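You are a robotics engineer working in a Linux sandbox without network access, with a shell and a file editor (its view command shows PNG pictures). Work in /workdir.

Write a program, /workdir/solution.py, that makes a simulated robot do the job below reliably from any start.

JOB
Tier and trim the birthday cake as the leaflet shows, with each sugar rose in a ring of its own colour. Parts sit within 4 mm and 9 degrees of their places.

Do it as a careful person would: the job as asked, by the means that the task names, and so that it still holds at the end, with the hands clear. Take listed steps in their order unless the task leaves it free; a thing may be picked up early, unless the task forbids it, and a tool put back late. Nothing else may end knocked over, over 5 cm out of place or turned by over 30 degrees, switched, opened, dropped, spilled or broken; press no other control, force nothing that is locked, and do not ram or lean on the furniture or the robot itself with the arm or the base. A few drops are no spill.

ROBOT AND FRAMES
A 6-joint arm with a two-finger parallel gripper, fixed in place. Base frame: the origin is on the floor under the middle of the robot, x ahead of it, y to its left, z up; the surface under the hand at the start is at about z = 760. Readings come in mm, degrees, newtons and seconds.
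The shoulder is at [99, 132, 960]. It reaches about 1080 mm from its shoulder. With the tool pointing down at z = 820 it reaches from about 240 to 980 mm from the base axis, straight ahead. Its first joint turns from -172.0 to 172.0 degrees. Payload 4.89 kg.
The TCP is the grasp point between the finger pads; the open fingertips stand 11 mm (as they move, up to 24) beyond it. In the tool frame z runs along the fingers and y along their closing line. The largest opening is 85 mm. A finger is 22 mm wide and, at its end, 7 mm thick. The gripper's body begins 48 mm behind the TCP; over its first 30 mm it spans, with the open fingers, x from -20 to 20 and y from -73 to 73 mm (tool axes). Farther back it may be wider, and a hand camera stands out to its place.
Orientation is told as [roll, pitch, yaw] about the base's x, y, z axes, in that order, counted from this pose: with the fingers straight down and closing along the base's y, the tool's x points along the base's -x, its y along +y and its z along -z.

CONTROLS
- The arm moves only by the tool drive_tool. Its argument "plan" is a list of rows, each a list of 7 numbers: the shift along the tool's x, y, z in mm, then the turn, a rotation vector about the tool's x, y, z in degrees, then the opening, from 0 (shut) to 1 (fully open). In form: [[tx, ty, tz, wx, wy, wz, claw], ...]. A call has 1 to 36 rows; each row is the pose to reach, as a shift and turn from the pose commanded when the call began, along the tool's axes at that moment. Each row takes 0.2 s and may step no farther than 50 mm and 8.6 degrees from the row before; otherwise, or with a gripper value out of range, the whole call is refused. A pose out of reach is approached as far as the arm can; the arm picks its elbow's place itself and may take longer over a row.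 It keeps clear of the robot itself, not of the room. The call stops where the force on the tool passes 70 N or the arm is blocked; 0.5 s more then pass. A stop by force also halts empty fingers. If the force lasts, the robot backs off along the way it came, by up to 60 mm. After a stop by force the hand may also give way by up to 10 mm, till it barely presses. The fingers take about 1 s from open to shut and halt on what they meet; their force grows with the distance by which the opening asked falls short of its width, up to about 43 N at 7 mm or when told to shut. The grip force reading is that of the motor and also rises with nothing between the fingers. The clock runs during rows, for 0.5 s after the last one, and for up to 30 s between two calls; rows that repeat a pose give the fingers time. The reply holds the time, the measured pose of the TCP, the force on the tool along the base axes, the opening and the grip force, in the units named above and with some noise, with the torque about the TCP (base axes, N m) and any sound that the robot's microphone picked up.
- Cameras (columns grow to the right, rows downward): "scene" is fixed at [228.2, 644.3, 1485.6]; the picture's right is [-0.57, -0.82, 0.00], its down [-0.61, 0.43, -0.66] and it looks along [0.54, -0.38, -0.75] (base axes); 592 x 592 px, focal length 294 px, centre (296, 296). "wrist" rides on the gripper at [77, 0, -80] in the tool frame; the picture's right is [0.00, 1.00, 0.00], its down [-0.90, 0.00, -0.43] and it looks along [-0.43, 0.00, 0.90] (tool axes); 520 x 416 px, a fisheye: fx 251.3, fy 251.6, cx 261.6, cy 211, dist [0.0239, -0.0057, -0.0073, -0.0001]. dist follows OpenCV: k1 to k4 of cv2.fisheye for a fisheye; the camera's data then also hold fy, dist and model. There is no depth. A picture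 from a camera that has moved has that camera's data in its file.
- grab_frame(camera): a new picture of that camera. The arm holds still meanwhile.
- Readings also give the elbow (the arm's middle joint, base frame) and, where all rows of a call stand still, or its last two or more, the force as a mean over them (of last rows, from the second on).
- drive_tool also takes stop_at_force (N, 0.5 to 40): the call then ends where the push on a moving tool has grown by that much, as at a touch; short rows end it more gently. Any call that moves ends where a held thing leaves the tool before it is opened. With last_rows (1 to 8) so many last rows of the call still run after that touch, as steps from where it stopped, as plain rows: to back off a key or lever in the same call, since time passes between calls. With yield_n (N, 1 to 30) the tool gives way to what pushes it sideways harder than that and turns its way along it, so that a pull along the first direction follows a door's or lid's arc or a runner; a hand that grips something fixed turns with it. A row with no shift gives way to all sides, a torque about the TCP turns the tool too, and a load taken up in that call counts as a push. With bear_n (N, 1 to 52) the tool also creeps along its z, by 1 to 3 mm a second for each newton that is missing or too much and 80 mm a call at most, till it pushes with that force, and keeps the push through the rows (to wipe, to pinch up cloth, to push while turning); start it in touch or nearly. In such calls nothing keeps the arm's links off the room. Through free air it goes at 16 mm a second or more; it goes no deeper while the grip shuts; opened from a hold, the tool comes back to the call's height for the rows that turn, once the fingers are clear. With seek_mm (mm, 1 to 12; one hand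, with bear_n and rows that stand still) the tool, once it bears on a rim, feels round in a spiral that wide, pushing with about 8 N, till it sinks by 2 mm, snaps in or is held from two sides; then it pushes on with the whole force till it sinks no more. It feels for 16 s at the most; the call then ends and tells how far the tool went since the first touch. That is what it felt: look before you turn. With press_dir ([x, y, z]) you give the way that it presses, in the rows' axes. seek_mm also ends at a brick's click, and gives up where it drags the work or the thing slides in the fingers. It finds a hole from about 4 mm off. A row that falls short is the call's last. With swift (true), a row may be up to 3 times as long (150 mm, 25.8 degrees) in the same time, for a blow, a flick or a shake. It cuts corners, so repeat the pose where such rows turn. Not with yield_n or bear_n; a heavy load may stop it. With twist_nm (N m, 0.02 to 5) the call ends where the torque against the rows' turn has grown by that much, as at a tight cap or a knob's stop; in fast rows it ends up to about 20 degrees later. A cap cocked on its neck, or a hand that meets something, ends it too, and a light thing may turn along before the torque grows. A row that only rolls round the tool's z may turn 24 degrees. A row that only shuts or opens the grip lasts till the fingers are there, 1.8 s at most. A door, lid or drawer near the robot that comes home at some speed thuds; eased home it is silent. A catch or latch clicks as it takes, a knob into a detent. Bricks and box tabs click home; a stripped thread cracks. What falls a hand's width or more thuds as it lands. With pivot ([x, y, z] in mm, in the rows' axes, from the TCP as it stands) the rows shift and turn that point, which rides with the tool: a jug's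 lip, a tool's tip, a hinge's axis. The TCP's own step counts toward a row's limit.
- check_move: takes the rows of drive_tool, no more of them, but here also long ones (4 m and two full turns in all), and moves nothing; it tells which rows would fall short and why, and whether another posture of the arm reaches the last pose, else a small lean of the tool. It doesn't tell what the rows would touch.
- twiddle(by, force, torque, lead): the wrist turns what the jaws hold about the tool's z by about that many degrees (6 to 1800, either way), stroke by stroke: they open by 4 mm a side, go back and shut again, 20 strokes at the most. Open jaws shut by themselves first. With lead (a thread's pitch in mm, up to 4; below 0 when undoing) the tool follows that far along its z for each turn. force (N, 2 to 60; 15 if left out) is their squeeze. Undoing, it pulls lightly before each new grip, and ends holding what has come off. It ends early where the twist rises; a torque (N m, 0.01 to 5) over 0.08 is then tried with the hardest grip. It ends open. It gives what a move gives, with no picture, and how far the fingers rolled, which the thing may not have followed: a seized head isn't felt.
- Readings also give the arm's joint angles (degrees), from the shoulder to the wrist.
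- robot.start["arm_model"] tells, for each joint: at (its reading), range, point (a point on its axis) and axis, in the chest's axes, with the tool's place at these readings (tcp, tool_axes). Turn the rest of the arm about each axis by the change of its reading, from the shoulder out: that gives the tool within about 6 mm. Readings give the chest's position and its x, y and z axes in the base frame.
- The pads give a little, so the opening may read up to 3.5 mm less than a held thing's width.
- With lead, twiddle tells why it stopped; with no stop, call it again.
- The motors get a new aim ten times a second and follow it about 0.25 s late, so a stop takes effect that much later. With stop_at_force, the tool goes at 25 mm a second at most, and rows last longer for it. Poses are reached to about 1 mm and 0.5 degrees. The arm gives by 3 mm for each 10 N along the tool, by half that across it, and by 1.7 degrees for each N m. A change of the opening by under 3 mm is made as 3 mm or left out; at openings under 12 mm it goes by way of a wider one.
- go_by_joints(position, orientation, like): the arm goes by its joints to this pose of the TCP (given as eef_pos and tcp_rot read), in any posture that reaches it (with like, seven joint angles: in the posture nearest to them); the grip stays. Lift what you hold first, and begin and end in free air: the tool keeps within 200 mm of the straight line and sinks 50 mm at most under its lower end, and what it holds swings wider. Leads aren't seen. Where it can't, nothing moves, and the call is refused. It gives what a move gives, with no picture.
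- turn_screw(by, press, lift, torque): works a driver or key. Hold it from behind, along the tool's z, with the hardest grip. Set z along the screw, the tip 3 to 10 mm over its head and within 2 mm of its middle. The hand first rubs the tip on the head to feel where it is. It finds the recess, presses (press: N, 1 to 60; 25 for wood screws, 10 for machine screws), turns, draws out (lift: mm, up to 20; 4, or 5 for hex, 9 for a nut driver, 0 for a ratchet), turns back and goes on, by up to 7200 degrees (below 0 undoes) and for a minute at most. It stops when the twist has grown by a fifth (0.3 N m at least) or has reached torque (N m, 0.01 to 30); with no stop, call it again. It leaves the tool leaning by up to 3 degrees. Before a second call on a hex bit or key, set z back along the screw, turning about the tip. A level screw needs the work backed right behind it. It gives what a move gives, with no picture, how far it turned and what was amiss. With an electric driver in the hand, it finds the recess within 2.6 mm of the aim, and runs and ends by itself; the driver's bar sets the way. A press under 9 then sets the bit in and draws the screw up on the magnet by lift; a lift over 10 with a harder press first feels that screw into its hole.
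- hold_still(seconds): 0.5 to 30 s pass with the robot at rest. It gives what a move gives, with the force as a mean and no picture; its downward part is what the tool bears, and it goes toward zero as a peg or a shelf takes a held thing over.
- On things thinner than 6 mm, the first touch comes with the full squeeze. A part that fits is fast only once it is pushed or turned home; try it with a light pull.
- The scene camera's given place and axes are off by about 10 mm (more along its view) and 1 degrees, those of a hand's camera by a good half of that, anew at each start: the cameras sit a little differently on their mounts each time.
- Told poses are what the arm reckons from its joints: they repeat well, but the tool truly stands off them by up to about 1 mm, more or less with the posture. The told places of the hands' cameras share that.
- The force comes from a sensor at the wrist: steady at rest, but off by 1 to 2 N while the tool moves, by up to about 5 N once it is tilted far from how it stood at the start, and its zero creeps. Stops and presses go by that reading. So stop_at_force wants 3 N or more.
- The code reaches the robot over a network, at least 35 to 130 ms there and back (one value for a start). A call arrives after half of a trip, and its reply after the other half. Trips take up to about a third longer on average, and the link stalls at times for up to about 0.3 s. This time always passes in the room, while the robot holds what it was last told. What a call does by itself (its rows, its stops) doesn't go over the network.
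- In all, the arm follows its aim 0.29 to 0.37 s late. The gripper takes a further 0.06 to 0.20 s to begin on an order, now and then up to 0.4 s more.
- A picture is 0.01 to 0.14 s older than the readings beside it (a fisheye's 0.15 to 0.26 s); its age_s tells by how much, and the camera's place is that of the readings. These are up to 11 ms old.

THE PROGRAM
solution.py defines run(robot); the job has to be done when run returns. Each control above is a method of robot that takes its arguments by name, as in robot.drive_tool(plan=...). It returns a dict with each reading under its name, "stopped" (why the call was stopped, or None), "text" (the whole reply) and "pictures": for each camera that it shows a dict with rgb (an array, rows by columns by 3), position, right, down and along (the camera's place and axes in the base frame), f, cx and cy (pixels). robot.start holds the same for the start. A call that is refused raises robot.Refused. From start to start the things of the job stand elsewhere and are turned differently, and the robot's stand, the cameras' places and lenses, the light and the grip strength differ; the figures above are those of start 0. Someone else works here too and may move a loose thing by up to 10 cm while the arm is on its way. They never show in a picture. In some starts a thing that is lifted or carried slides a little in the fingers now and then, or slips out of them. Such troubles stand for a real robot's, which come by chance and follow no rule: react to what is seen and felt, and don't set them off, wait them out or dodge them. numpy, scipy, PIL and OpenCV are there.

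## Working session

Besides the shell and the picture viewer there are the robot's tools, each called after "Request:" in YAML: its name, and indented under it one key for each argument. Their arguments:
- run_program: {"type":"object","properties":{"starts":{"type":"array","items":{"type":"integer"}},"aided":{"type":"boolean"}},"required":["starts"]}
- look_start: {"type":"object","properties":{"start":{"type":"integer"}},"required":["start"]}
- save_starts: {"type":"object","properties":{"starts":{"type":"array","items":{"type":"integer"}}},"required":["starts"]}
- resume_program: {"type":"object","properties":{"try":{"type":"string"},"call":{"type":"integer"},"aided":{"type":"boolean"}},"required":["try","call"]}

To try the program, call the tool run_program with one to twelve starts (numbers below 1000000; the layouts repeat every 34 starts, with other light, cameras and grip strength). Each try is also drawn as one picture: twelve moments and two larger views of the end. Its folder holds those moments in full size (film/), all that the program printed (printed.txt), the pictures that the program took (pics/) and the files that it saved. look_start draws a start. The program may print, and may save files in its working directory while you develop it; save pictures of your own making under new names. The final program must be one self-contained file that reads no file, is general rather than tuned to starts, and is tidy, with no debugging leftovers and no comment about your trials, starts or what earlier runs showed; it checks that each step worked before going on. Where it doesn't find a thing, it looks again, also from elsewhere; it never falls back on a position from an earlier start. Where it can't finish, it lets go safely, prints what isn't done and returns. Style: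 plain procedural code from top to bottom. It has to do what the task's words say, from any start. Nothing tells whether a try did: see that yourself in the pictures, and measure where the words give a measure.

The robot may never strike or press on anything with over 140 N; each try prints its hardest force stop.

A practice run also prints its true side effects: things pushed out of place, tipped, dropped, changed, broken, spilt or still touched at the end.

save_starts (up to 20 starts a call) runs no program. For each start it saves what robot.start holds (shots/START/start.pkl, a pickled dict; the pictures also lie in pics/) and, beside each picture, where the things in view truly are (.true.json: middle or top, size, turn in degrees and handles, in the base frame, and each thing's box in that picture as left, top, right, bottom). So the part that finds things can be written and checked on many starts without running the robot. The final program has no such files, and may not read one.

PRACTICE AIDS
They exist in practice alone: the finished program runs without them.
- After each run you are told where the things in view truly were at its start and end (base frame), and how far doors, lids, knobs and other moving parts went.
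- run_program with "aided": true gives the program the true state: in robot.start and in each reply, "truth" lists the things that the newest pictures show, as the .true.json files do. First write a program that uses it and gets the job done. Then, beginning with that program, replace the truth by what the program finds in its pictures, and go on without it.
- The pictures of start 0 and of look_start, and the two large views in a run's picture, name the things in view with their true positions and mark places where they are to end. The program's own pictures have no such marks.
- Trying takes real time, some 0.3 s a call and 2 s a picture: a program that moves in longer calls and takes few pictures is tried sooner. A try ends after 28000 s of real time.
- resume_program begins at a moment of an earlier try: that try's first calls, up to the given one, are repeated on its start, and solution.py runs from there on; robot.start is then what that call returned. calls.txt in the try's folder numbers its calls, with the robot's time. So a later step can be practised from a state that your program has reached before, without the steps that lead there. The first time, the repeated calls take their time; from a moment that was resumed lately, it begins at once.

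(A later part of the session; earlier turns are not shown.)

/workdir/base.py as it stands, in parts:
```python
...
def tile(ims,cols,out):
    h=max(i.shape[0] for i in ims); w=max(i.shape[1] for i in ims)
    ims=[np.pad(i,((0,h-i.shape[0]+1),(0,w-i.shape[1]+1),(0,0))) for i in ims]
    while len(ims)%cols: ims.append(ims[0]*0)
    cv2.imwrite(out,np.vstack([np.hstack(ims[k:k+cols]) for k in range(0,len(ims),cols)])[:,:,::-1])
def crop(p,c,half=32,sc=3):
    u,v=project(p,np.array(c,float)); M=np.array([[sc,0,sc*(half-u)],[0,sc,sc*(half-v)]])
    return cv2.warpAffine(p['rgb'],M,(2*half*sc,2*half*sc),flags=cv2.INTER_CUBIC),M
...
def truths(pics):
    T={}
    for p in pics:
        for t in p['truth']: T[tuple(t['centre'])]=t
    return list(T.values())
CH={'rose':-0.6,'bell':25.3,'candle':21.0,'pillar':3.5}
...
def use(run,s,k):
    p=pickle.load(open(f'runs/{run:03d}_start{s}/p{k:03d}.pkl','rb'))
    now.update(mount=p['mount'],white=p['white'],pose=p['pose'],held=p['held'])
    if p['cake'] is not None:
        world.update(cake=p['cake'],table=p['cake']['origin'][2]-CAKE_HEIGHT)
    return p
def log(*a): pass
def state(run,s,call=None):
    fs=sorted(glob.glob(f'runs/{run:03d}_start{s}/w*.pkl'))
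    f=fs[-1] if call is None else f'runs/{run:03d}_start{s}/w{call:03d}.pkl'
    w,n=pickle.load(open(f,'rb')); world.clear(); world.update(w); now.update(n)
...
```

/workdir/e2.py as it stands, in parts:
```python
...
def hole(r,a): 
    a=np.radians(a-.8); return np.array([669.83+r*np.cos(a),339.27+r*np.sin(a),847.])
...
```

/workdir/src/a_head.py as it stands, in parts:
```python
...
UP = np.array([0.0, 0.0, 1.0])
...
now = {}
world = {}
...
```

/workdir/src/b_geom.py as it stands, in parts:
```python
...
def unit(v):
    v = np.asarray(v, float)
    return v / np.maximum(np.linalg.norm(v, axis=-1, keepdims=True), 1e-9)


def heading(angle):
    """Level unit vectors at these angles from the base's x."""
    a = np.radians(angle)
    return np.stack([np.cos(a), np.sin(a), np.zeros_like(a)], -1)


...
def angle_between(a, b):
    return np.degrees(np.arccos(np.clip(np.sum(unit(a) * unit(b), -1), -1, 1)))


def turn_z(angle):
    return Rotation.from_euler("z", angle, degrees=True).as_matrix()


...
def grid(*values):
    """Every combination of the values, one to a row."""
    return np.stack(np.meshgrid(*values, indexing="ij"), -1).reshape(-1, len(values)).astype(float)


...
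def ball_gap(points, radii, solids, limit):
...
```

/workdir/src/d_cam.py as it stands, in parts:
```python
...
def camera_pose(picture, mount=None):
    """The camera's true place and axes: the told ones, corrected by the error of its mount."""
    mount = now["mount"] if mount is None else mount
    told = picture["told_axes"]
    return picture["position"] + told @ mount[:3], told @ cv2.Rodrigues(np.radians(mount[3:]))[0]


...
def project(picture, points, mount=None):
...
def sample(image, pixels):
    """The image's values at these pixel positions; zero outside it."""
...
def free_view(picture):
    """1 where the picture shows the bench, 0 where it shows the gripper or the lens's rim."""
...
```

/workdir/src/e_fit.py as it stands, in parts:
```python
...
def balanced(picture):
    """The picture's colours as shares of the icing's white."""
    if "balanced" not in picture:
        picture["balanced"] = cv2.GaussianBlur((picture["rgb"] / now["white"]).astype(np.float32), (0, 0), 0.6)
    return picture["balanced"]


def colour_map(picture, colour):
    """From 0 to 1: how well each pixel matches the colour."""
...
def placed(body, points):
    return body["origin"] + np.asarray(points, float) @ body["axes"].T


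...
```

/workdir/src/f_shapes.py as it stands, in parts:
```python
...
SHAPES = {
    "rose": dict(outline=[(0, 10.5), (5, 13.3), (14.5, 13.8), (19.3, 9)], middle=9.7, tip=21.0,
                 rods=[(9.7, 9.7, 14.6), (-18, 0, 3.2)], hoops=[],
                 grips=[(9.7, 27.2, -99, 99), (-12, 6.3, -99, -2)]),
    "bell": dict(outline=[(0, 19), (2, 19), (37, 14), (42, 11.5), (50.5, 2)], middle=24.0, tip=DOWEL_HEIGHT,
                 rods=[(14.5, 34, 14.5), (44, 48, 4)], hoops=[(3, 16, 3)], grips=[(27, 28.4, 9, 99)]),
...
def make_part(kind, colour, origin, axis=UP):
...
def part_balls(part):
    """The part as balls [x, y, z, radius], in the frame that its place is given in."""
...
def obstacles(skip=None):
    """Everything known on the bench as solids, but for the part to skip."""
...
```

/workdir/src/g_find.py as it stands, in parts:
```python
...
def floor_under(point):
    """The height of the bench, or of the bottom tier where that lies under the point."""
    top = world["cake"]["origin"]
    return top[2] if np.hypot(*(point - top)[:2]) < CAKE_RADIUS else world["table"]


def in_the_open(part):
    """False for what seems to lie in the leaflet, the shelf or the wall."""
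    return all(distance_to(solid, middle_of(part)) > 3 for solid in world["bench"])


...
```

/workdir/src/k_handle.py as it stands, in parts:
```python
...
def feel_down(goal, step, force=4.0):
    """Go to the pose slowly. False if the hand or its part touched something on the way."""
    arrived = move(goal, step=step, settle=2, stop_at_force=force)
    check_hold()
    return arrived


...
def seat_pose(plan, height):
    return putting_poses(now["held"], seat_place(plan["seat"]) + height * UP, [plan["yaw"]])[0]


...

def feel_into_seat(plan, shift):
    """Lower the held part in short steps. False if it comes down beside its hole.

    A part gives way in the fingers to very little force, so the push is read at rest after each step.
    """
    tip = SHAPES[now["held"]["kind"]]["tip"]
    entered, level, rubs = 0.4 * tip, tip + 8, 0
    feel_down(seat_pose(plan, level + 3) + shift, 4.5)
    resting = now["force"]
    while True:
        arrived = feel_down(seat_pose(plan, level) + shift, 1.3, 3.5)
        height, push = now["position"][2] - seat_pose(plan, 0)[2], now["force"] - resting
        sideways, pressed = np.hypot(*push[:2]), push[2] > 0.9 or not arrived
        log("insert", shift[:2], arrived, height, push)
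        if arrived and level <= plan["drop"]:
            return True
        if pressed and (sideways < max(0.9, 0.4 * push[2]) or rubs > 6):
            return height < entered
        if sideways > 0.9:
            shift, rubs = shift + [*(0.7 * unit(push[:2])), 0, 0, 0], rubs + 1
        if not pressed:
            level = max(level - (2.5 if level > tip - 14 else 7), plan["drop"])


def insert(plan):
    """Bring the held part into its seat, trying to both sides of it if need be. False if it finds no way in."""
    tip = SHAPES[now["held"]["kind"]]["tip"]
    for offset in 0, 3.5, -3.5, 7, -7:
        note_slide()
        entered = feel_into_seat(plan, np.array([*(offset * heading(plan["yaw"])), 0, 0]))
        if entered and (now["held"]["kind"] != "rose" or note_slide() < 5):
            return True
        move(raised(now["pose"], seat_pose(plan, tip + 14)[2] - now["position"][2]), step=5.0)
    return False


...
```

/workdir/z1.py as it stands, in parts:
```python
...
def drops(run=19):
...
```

```bash
cd /workdir && python - <<'E'
p='src/k_handle.py'; s=open(p).read()
a=s.index('def feel_into_seat('); b=s.index('def insert(plan):')
s=s[:a]+'''def feel_into_seat(plan, shift):
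    """Lower the held part in short steps. False if it comes down beside its hole.

    A part gives way in the fingers to very little force, so the push is read at rest after each
    step, and a faint one has to show twice in a row.
    """
    tip = SHAPES[now["held"]["kind"]]["tip"]
    level, rubs, faint, free = tip + 5.5, 0, False, []
    for height in tip + 12, tip + 10, tip + 8:
        feel_down(seat_pose(plan, height) + shift, 4.5)
        free.append(now["force"])
    while True:
        arrived = feel_down(seat_pose(plan, level) + shift, 1.3, 3.5)
        height, push = now["position"][2] - seat_pose(plan, 0)[2], now["force"] - np.median(free, 0)
        sideways, pressed = np.hypot(*push[:2]), not arrived or push[2] > (1.0 if faint else 2.2)
        log("insert", shift[:2], arrived, height, push)
        if arrived and level <= plan["drop"]:
            return True
        if pressed and (sideways < max(1.1, 0.4 * push[2]) or rubs > 6):
            return height < 0.4 * tip
        if pressed or sideways > 1.6:
            shift, rubs = shift + [*(0.7 * unit(push[:2])), 0, 0, 0], rubs + 1
        faint = push[2] > 1.0
        if not faint and level > tip:
            free.append(now["force"])
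        if not pressed:
            level = max(level - (1.0 if faint else 2.5 if level > tip - 14 else 7), plan["drop"])


'''+s[b:]
s=s.replace("for offset in 0, 3.5, -3.5, 7, -7:","for offset in 0, 3, -3, 0, 6, -6:")
open(p,'w').write(s)
E
cat > z4.py <<'E'
exec(open('z1.py').read().split("if __name__")[0])
P=[use(19,17,k) for k in (59,60,61,62)]
T=[t for t in truths(P) if 'pillar' in t['name']]; print(T)
P=[use(19,14,k) for k in (41,42,43,44)]
t=[t for t in truths(P) if 'pillar' in t['name'] and t['tilt']>50][0]; print(t)
ims=[]
import glob
for run,s,ks,kind in (19,14,(41,42),'pillar'),(19,19,(42,),'pillar'),(19,17,(86,87),'candle'),(19,19,(83,),'bell'):
  for k in ks:
    p=use(run,s,k); t=[t for t in p['truth'] if kind in t['name'] and t['tilt']>50][0]
    side=np.arange(-60,60,.25); pts=np.array(t['centre'])+grid(side,side,[0]).reshape(480,480,3)@turn_z(t['yaw']).T
    im=sample(p['rgb'],project(p,pts)).copy(); im[::40,::4]=0; im[::4,::40]=0; ims.append(im); print(t['yaw'],t['tilt'])
tile(ims,3,'v/d.png')
E
python z4.py
```

```text
[{'name': 'cake pillar', 'centre': [665.0, 374.0, 900.0], 'size': [24.0, 24.0, 105.0], 'yaw': -91.0, 'tilt': 0, 'foot_top_z': [847.0, 952.0]}, {'name': 'cake pillar', 'centre': [769.0, 584.0, 819.0], 'size': [24.0, 24.0, 105.0], 'yaw': -91.0, 'tilt': 0, 'foot_top_z': [767.0, 872.0]}, {'name': 'cake pillar', 'centre': [659.0, 482.0, 776.0], 'size': [24.0, 24.0, 105.0], 'yaw': -92.0, 'tilt': 90, 'foot_top_z': [763.0, 789.0]}, {'name': 'cake pillar', 'centre': [707.0, 530.0, 791.0], 'size': [24.0, 24.0, 105.0], 'yaw': -93.0, 'tilt': 108, 'foot_top_z': [761.0, 821.0]}]
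{'name': 'cake pillar', 'centre': [623.0, 304.0, 859.0], 'size': [24.0, 24.0, 105.0], 'yaw': 54.0, 'tilt': 90, 'foot_top_z': [844.0, 873.0]}
54.0 90
54.0 90
176.0 90
-83.0 92
-83.0 92
-153.0 98
```

View /workdir/v/d.png

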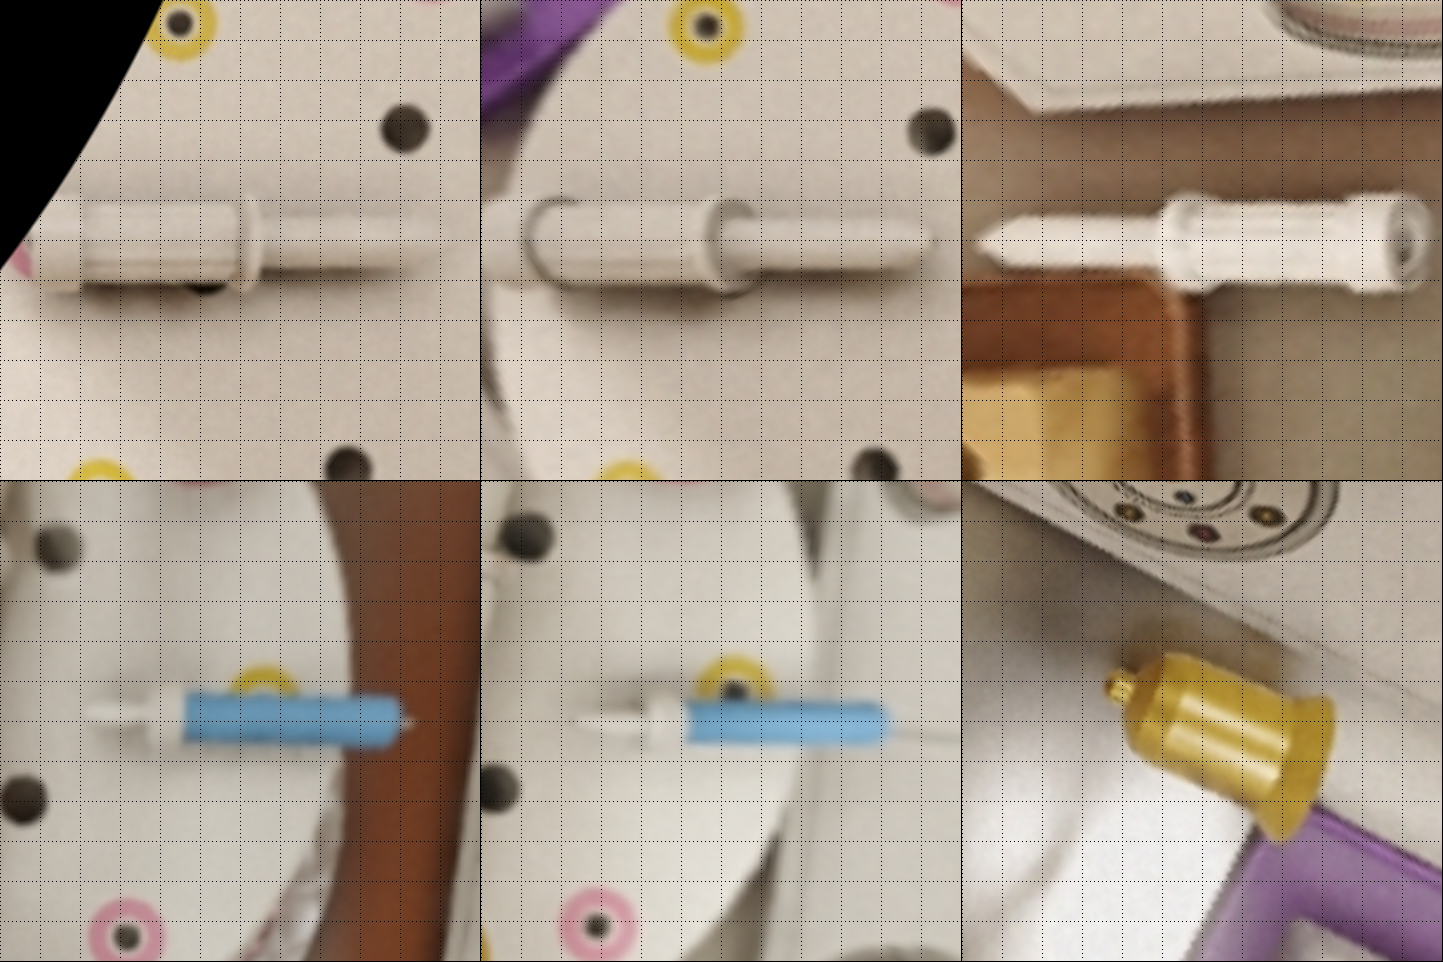

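```bash
cd /workdir && cat > lyi.py <<'E'
# The side views of the parts that can fall over: (height, radius) pairs, and the heights that show the colour.
FLANKS = {"pillar": ([(-48, 1.5), (-39, 6), (-0.1, 6), (0, 12), (4, 12), (4.1, 10), (43.9, 10), (44, 12), (56, 12)], (-48, 56)),
          "candle": ([(-16, 2.4), (-0.1, 2.4), (0, 7.3), (7, 7.3), (7.1, 5.5), (59, 5.5)], (7, 59)),
          "bell": ([(0, 19), (2, 19), (11, 14.3), (38, 14), (43, 10.5), (43.1, 4), (50, 3.5)], (0, 50))}


def flank_samples(kind):
    flank, (low, high) = FLANKS[kind]
    heights = np.arange(flank[0][0] + 1.5, flank[-1][0], 3.0)
    return heights, np.interp(heights, *np.transpose(flank)), (heights > low) & (heights < high)


def shades(picture):
    if "shades" not in picture:
        picture["shades"] = np.log(balanced(picture) + 0.15)
    return picture["shades"]


def flank_match(pictures, kind, colour, middles, axes):
    """For many placings of a part: from 0 to 1, how well the better pictures show its side view there."""
    heights, radii, tinted = flank_samples(kind)
    spine = middles[:, None] + (heights - heights.mean())[:, None] * axes[:, None]
    offsets = radii[:, None] * [-1, -1, 1, 1] + [-1.4, 1.4, -1.4, 1.4]
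    scores = []
    for picture in pictures:
        side = unit(np.cross(axes[:, None], spine - camera_pose(picture)[0]))
        pixels = project(picture, spine[:, :, None] + offsets[..., None] * side[:, :, None])
        rgb = sample(shades(picture), pixels)
        step = np.linalg.norm(rgb[:, :, [0, 3]] - rgb[:, :, [1, 2]], axis=-1)
        grain = np.linalg.norm(np.gradient(rgb[:, :, [0, 3]] + rgb[:, :, [1, 2]], axis=1), axis=-1) / 2
        edge = step / (step + grain + 0.03) * (0.75 + 0.25 * np.tanh(step)) * sample(free_view(picture), pixels[:, :, 1:3])
        inner = pixels[:, :, 1:3] * 0.75 + pixels[:, :, 2:0:-1] * 0.25
        tint = np.where(tinted[:, None], sample(colour_map(picture, colour), inner), sample(colour_map(picture, "pale"), inner))
        scores.append(np.sqrt(np.mean(edge * tint, 1).prod(-1)))
    return np.sort(scores, 0)[-max(2, len(pictures) - 1):].mean(0)


def flank_seeds(picture, kind, colour, centre, half):
    """The likeliest places and ways for the part to lie on the centre's level: (score, middle, axis)."""
    heights, radii, tinted = flank_samples(kind)
    kernel = np.zeros((2, 2 * len(heights) - 1, 31), np.float32)
    for side in 0, 1:
        kernel[side, 2 * np.arange(len(heights)), np.rint(15 + (2 * side - 1) * radii / 1.5).astype(int)] = 1 / len(heights)
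    reach = np.arange(-half - 50, half + 51, 1.5)
    square, seeds = grid(reach, reach, [0]).reshape(len(reach), len(reach), 3), []
    pixels = project(picture, centre + square)
    view = np.dstack([sample(shades(picture), pixels), sample(colour_map(picture, colour) * free_view(picture), pixels)])
    for turn in range(0, 180, 5):
        middle = (len(reach) - 1) / 2
        turned = cv2.warpAffine(view, cv2.getRotationMatrix2D((middle, middle), -turn, 1), view.shape[:2])
        grain, step = (np.linalg.norm(slope, axis=-1) for slope in np.gradient(2 * turned[..., :3], axis=(0, 1)))
        edge = step / (step + 2 * grain + 0.03) * cv2.dilate(turned[..., 3], np.ones((1, 3)))
        for end in 1, -1:
            score = np.prod([cv2.filter2D(edge, -1, part[::end].copy()) for part in kernel], 0)
            for k in np.flatnonzero((score == cv2.dilate(score, np.ones((41, 41)))) & (score > 0.05)):
                seeds.append((score.flat[k], centre + turn_z(turn) @ square.reshape(-1, 3)[k], end * heading(turn)))
    best = []
    for seed in sorted(seeds, key=lambda seed: -seed[0]):
        if len(best) < 3 and all(np.linalg.norm(seed[1] - other[1]) > 25 for other in best):
            best.append(seed)
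    return best


def fit_flanks(pictures, kind, colour, middles, axes):
    """The best of these placings of a lying part, refined by ever finer random trials."""
    chance = np.random.default_rng(0)
    for spread in 3, 2, 2, 1.3, 1, 0.7, 0.5:
        scores = flank_match(pictures, kind, colour, middles, axes)
        good = np.argsort(-scores)[:8]
        middle, axis = middles[good].mean(0), unit(axes[good].mean(0))
        picks = chance.choice(good, 100)
        middles = middles[picks] + spread * (chance.normal(size=(100, 3)) * 0.6 + chance.normal(size=(100, 1)) * axis)
        axes = unit(axes[picks] + spread * 0.02 * chance.normal(size=(100, 3)))
    return dict(make_part(kind, colour, middle - flank_samples(kind)[0].mean() * axis, axis), match=scores.max(), fallen=True)


def find_fallen(pictures, kind, colour, centre, half):
    """The pillars, candles or bells that lie on their sides within half of the centre."""
    floors = {world["table"], floor_under(centre + np.clip(world["middle"] - centre, -half, half))}
    found = []
    for floor in floors:
        level = np.array([*centre[:2], floor + flank_samples(kind)[1].max()])
        seeds = [(*seed, picture) for picture in pictures[-4:] for seed in flank_seeds(picture, kind, colour, level, half)]
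        for _, spot, axis, picture in sorted(seeds, key=lambda seed: -seed[0])[:8]:
            sight = spot - camera_pose(picture)[0]
            rise, lean, end = grid(np.arange(-3, 34, 3), np.arange(-0.6, 0.61, 0.1), [1, -1]).T[..., None]
            middles, axes = spot + rise * sight / sight[2], end * unit(axis + lean * sight / sight[2])
            shift = 0
            found += [fit_flanks(pictures, kind, colour, middles[k::2], axes[k::2]) for k in (0, 1)]
    kept = []
    for part in sorted(found, key=lambda part: -part["match"]):
        if all(np.linalg.norm(placed(part,UP*10) - placed(other,UP*10)) > 35 for other in kept) and in_the_open(part):
            kept.append(part)
    return kept
E
cat > z5.py <<'E'
exec(open('z1.py').read().split("if __name__")[0]); exec(open('lyi.py').read())
kind=sys.argv[1]; col={'pillar':'pale','candle':'blue','bell':'brass'}[kind]
for s,k,pos,ks,st in drops()[int(sys.argv[2])::int(sys.argv[3])]:
    if k!=kind: continue
    state(19,s,st); P=[use(19,s,k) for k in ks]; c=world['middle']+pos*np.array([1,1,0])
    T=[t for t in truths(P) if kind in t['name']]
    t0=time.time(); F=find_fallen(P,kind,col,c,150); out=[]; used=set()
    for q in F[:4]:
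        m=placed(q,CH[kind]*UP); d=[np.linalg.norm(m-t['centre']) for t in T]; j=int(np.argmin(d)) if T else -1
        if T and d[j]<20:
            used.add(j); e=m-T[j]['centre']; out.append('%.2f[ax%.0f d%.1f t%d/%d]'%(q['match'],e@q['axes'][:,2],np.linalg.norm(np.cross(e,q['axes'][:,2])),angle_between(q['axes'][:,2],UP),T[j]['tilt']))
        else: out.append('%.2f'%q['match'])
    miss=[(t['centre']-world['middle']).round().tolist() for j,t in enumerate(T) if j not in used and t['tilt']>20 and np.abs(t['centre']-c)[:2].max()<150]
    print(s,ks[0],'%.0fs'%(time.time()-t0),*out,'MISS %s'%miss if miss else '')
E
python z5.py pillar 0 2 > /tmp/a & python z5.py pillar 1 2 > /tmp/b; wait; sort -n /tmp/a /tmp/b
```

```text
14 41 6s 0.60[ax-1 d3.7 t90/90] 0.48 0.48 0.48 
14 50 6s 0.68[ax-1 d1.5 t88/90] 0.54[ax3 d3.5 t89/90] 0.52 0.51 
14 59 6s 0.80[ax-2 d1.6 t92/90] 0.62[ax0 d2.2 t93/90] 0.55 0.52 
14 68 6s 0.78[ax0 d1.1 t92/92] 0.51 0.47 0.47 
16 40 6s 0.53 0.47 0.43 0.41 
16 49 6s 0.57 0.51 0.47 0.47 MISS [[-32.0, 33.0, 95.0]]
16 58 6s 0.57[ax-2 d1.0 t85/86] 0.54 0.51 0.44 
16 67 6s 0.68[ax0 d1.9 t89/90] 0.58[ax-4 d3.1 t94/90] 0.49 0.45 MISS [[-32.0, 33.0, 95.0]]
17 41 6s 0.44 0.42 0.38 0.37 
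17 50 6s 0.75[ax-2 d2.5 t108/108] 0.46 0.39 0.39 
17 59 6s 0.87[ax-1 d1.6 t107/108] 0.86[ax1 d2.1 t90/90] 0.52 0.48 
17 68 6s 0.85[ax-2 d3.0 t107/108] 0.84[ax-1 d2.8 t89/90] 0.73[ax-1 d1.5 t90/90] 0.46 
19 42 6s 0.74[ax-3 d1.5 t88/90] 0.49 0.46 0.41 
19 51 6s 0.72[ax-3 d2.2 t88/90] 0.57 0.53 0.51 
19 60 6s 0.79[ax-2 d1.2 t88/90] 0.40 0.36 0.35 
19 69 3s 0.77[ax-1 d2.4 t96/94] 0.72[ax3 d1.0 t90/90] 0.39 
23 36 6s 0.72[ax-1 d1.1 t88/90] 0.41 0.41 0.37 
23 45 6s 0.77[ax-0 d2.7 t63/64] 0.43 0.40 0.38 MISS [[-12.0, 149.0, 12.0]]
23 54 6s 0.83[ax-1 d1.0 t91/92] 0.78[ax-0 d2.2 t92/92] 0.53 0.50 MISS [[-16.0, 147.0, 12.0]]
23 63 6s 0.58[ax1 d1.5 t90/90] 0.47 0.44 0.44 
```

```bash
cd /workdir && python - <<'E'
s=open('lyi.py').read()
s=s.replace('''and in_the_open(part):
            kept.append(part)''','''and is_resting(part):
            kept.append(part)''')
s+='''

def is_resting(part):
    """False for what would hang in the air or lie inside something."""
    balls = part_balls(part)
    return in_the_open(part) and -6 < ball_gap(balls[None, :, :3], balls[:, 3], fixtures(), 20.0)[0] < 5

def fixtures():
    p=world['parts']; world['parts']=[]; S=obstacles(); world['parts']=p; return S
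'''
open('lyi.py','w').write(s)
s=open('z5.py').read()
s=s.replace("        else: out.append('%.2f'%q['match'])","""        else:
            out.append('%.2f'%q['match'])
            if q['match']>.5:
                im,M=crop(P[0],m,70,2); a,b=[tuple(int(x) for x in M@[*project(P[0],placed(q,h*UP)),1]) for h in (FLANKS[kind][0][0][0],FLANKS[kind][0][-1][0])]
                cv2.arrowedLine(im,a,b,(255,0,0),1); cv2.imwrite('v/f_%d_%d_%d.png'%(s,ks[0],len(out)),im[:,:,::-1])""")
open('z5.py','w').write(s)
E
rm -f v/f_*; python z5.py pillar 0 2 > /tmp/a & python z5.py pillar 1 2 > /tmp/b; wait; sort -n /tmp/a /tmp/b | sed 's/\[ax[^]]*\]/T/g' | paste - - ; ls v/f_*; python z5.py candle 0 1 > /tmp/a & python z5.py bell 0 1 > /tmp/b; wait; cat /tmp/a /tmp/b; ls v/f_* | wc -l
```

```text
14 41 7s 0.60T 0.45 0.44 0.41 	14 50 7s 0.68T 0.54T 0.36 0.32 
14 59 7s 0.80T 0.62T 0.46 0.44 	14 68 6s 0.78T 0.49 0.38 0.38 
16 40 6s 0.41 0.40 0.36 	16 49 6s 0.51 0.42 0.39 0.36 MISS [[-32.0, 33.0, 95.0]]
16 58 6s 0.57T 0.40 0.32 0.26 	16 67 6s 0.68T 0.58T 0.45 0.44 MISS [[-32.0, 33.0, 95.0]]
17 41 6s 0.44 0.38 0.31 0.24 	17 50 6s 0.75T 0.46 0.36 0.20 
17 59 6s 0.87T 0.86T 0.43 	17 68 6s 0.85T 0.73T 0.53T 0.46 
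19 42 6s 0.74T 0.46 0.41 	19 51 6s 0.72T 0.51 0.33 0.31 
19 60 6s 0.79T 0.40 0.35 0.34 	19 69 3s 0.77T 0.72T 0.39 
23 36 6s 0.72T 0.37 0.32 	23 45 6s 0.77T 0.43 0.39 0.30 MISS [[-12.0, 149.0, 12.0]]
23 54 6s 0.83T 0.78T 0.53 0.46 MISS [[-16.0, 147.0, 12.0]]	23 63 6s 0.58T 0.44 0.44 0.41 
v/f_16_49_1.png
v/f_19_51_2.png
v/f_23_54_3.png
14 86 7s 0.78[ax1 d0.9 t95/92] 0.56 
14 95 3s 0.75 0.34 0.34 0.26 
14 104 7s 0.77 0.69 0.56 0.48 MISS [[139.0, -60.0, 8.0]]
14 113 7s 0.80 0.77 0.73 0.64 MISS [[139.0, -60.0, 8.0]]
16 85 7s 0.53 0.30 
16 94 7s 0.80 0.53 0.29[ax8 d6.4 t100/0] 0.27 
16 103 7s 0.70 0.63[ax-0 d1.0 t95/92] 0.54 
16 112 7s 0.79 0.63[ax-2 d1.1 t91/92] 0.57 0.55 
17 86 7s 0.63[ax-0 d2.5 t94/92] 0.51 
17 95 3s 0.78 0.54 0.32 0.29 
17 104 7s 0.62[ax0 d2.1 t93/92] 0.54 0.51 0.24 
17 113 7s 0.76 0.72 0.52 0.49 
19 91 7s 0.71[ax-1 d1.8 t90/92] 0.59 0.40 
19 100 6s 0.67[ax-1 d0.5 t85/92] 0.54 0.52 0.26 
19 109 7s 0.73[ax-0 d2.1 t91/92] 0.61 0.61 0.53 
19 118 7s 0.74 0.71[ax-1 d1.7 t92/92] 0.59 0.58 
23 81 7s 0.78[ax-1 d0.8 t95/92] 0.57 0.33 
23 90 3s 0.74[ax-0 d1.1 t93/92] 0.40 0.35 0.31 
23 99 7s 0.67[ax0 d0.9 t95/92] 0.67 0.54 
23 108 3s 0.78 0.78 0.67[ax-1 d0.5 t92/92] 0.55 
14 77 6s 0.65[ax-2 d1.3 t104/97] 0.49 
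16 76 6s 0.61 0.51[ax1 d5.9 t144/0] 0.04 
17 77 6s 0.33 0.24 0.05 
19 82 6s 0.60[ax-1 d1.6 t97/98] 0.57 0.21 0.04 
23 72 6s 0.37 0.36 0.24 0.23 
45
```

```bash
cd /workdir && sed -i 's/np.linalg.norm(placed(part,UP\*10) - placed(other,UP\*10)) > 35/np.linalg.norm(middle_of(part) - middle_of(other)) > 22/' lyi.py && mkdir -p v/k && mv v/f_16_49_1.png v/f_19_51_2.png v/f_23_54_3.png v/k/ && rm v/f_* && (python z5.py candle 0 1 > /tmp/a & python z5.py bell 0 1 > /tmp/b; wait; cat /tmp/a /tmp/b | sed 's/\[ax[^]]*\]/T/g' | paste - -); python - <<'E'
import glob,cv2,numpy as np
F=sorted(glob.glob('/workdir/v/k/*'))+sorted(glob.glob('/workdir/v/f_*')); I=[]
for f in F:
    im=cv2.resize(cv2.imread(f),(200,200)); cv2.putText(im,f.split('f_')[1][:-4],(2,14),0,.5,(0,0,255),1); I.append(im)
while len(I)%7: I.append(I[0]*0)
cv2.imwrite('/workdir/v/d.png',np.vstack([np.hstack(I[k:k+7]) for k in range(0,len(I),7)]))
E
```

```text
14 86 7s 0.78T 	14 95 4s 0.75 0.34 0.30 0.26 
14 104 7s 0.77 0.69 0.56 0.35 MISS [[139.0, -60.0, 8.0]]	14 113 7s 0.80 0.77 0.73 0.62T 
16 85 7s 0.53 	16 94 7s 0.80 0.29T 0.27 0.27 
16 103 7s 0.70 0.63T 	16 112 7s 0.79 0.63T 0.50 
17 86 7s 0.63T 	17 95 4s 0.78 0.32 0.29 
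17 104 7s 0.62T 0.54 0.24 0.22 	17 113 7s 0.76 0.72 0.52 0.25 
19 91 7s 0.71T 0.40 0.37 0.23 	19 100 9s 0.67T 0.52 0.26 
19 109 9s 0.73T 0.61 0.61 0.32 	19 118 9s 0.74 0.71T 0.59 0.38 
23 81 9s 0.78T 0.33 	23 90 4s 0.74T 0.40 0.35 0.31 
23 99 9s 0.67T 0.67 	23 108 4s 0.78 0.78 0.67T 
14 77 6s 0.65T 0.49 	16 76 6s 0.61 0.51T 0.04 
17 77 7s 0.33 0.24 0.05 	19 82 6s 0.60T 0.57 0.21 0.04 
23 72 7s 0.37 0.36 0.35 0.24 	
```

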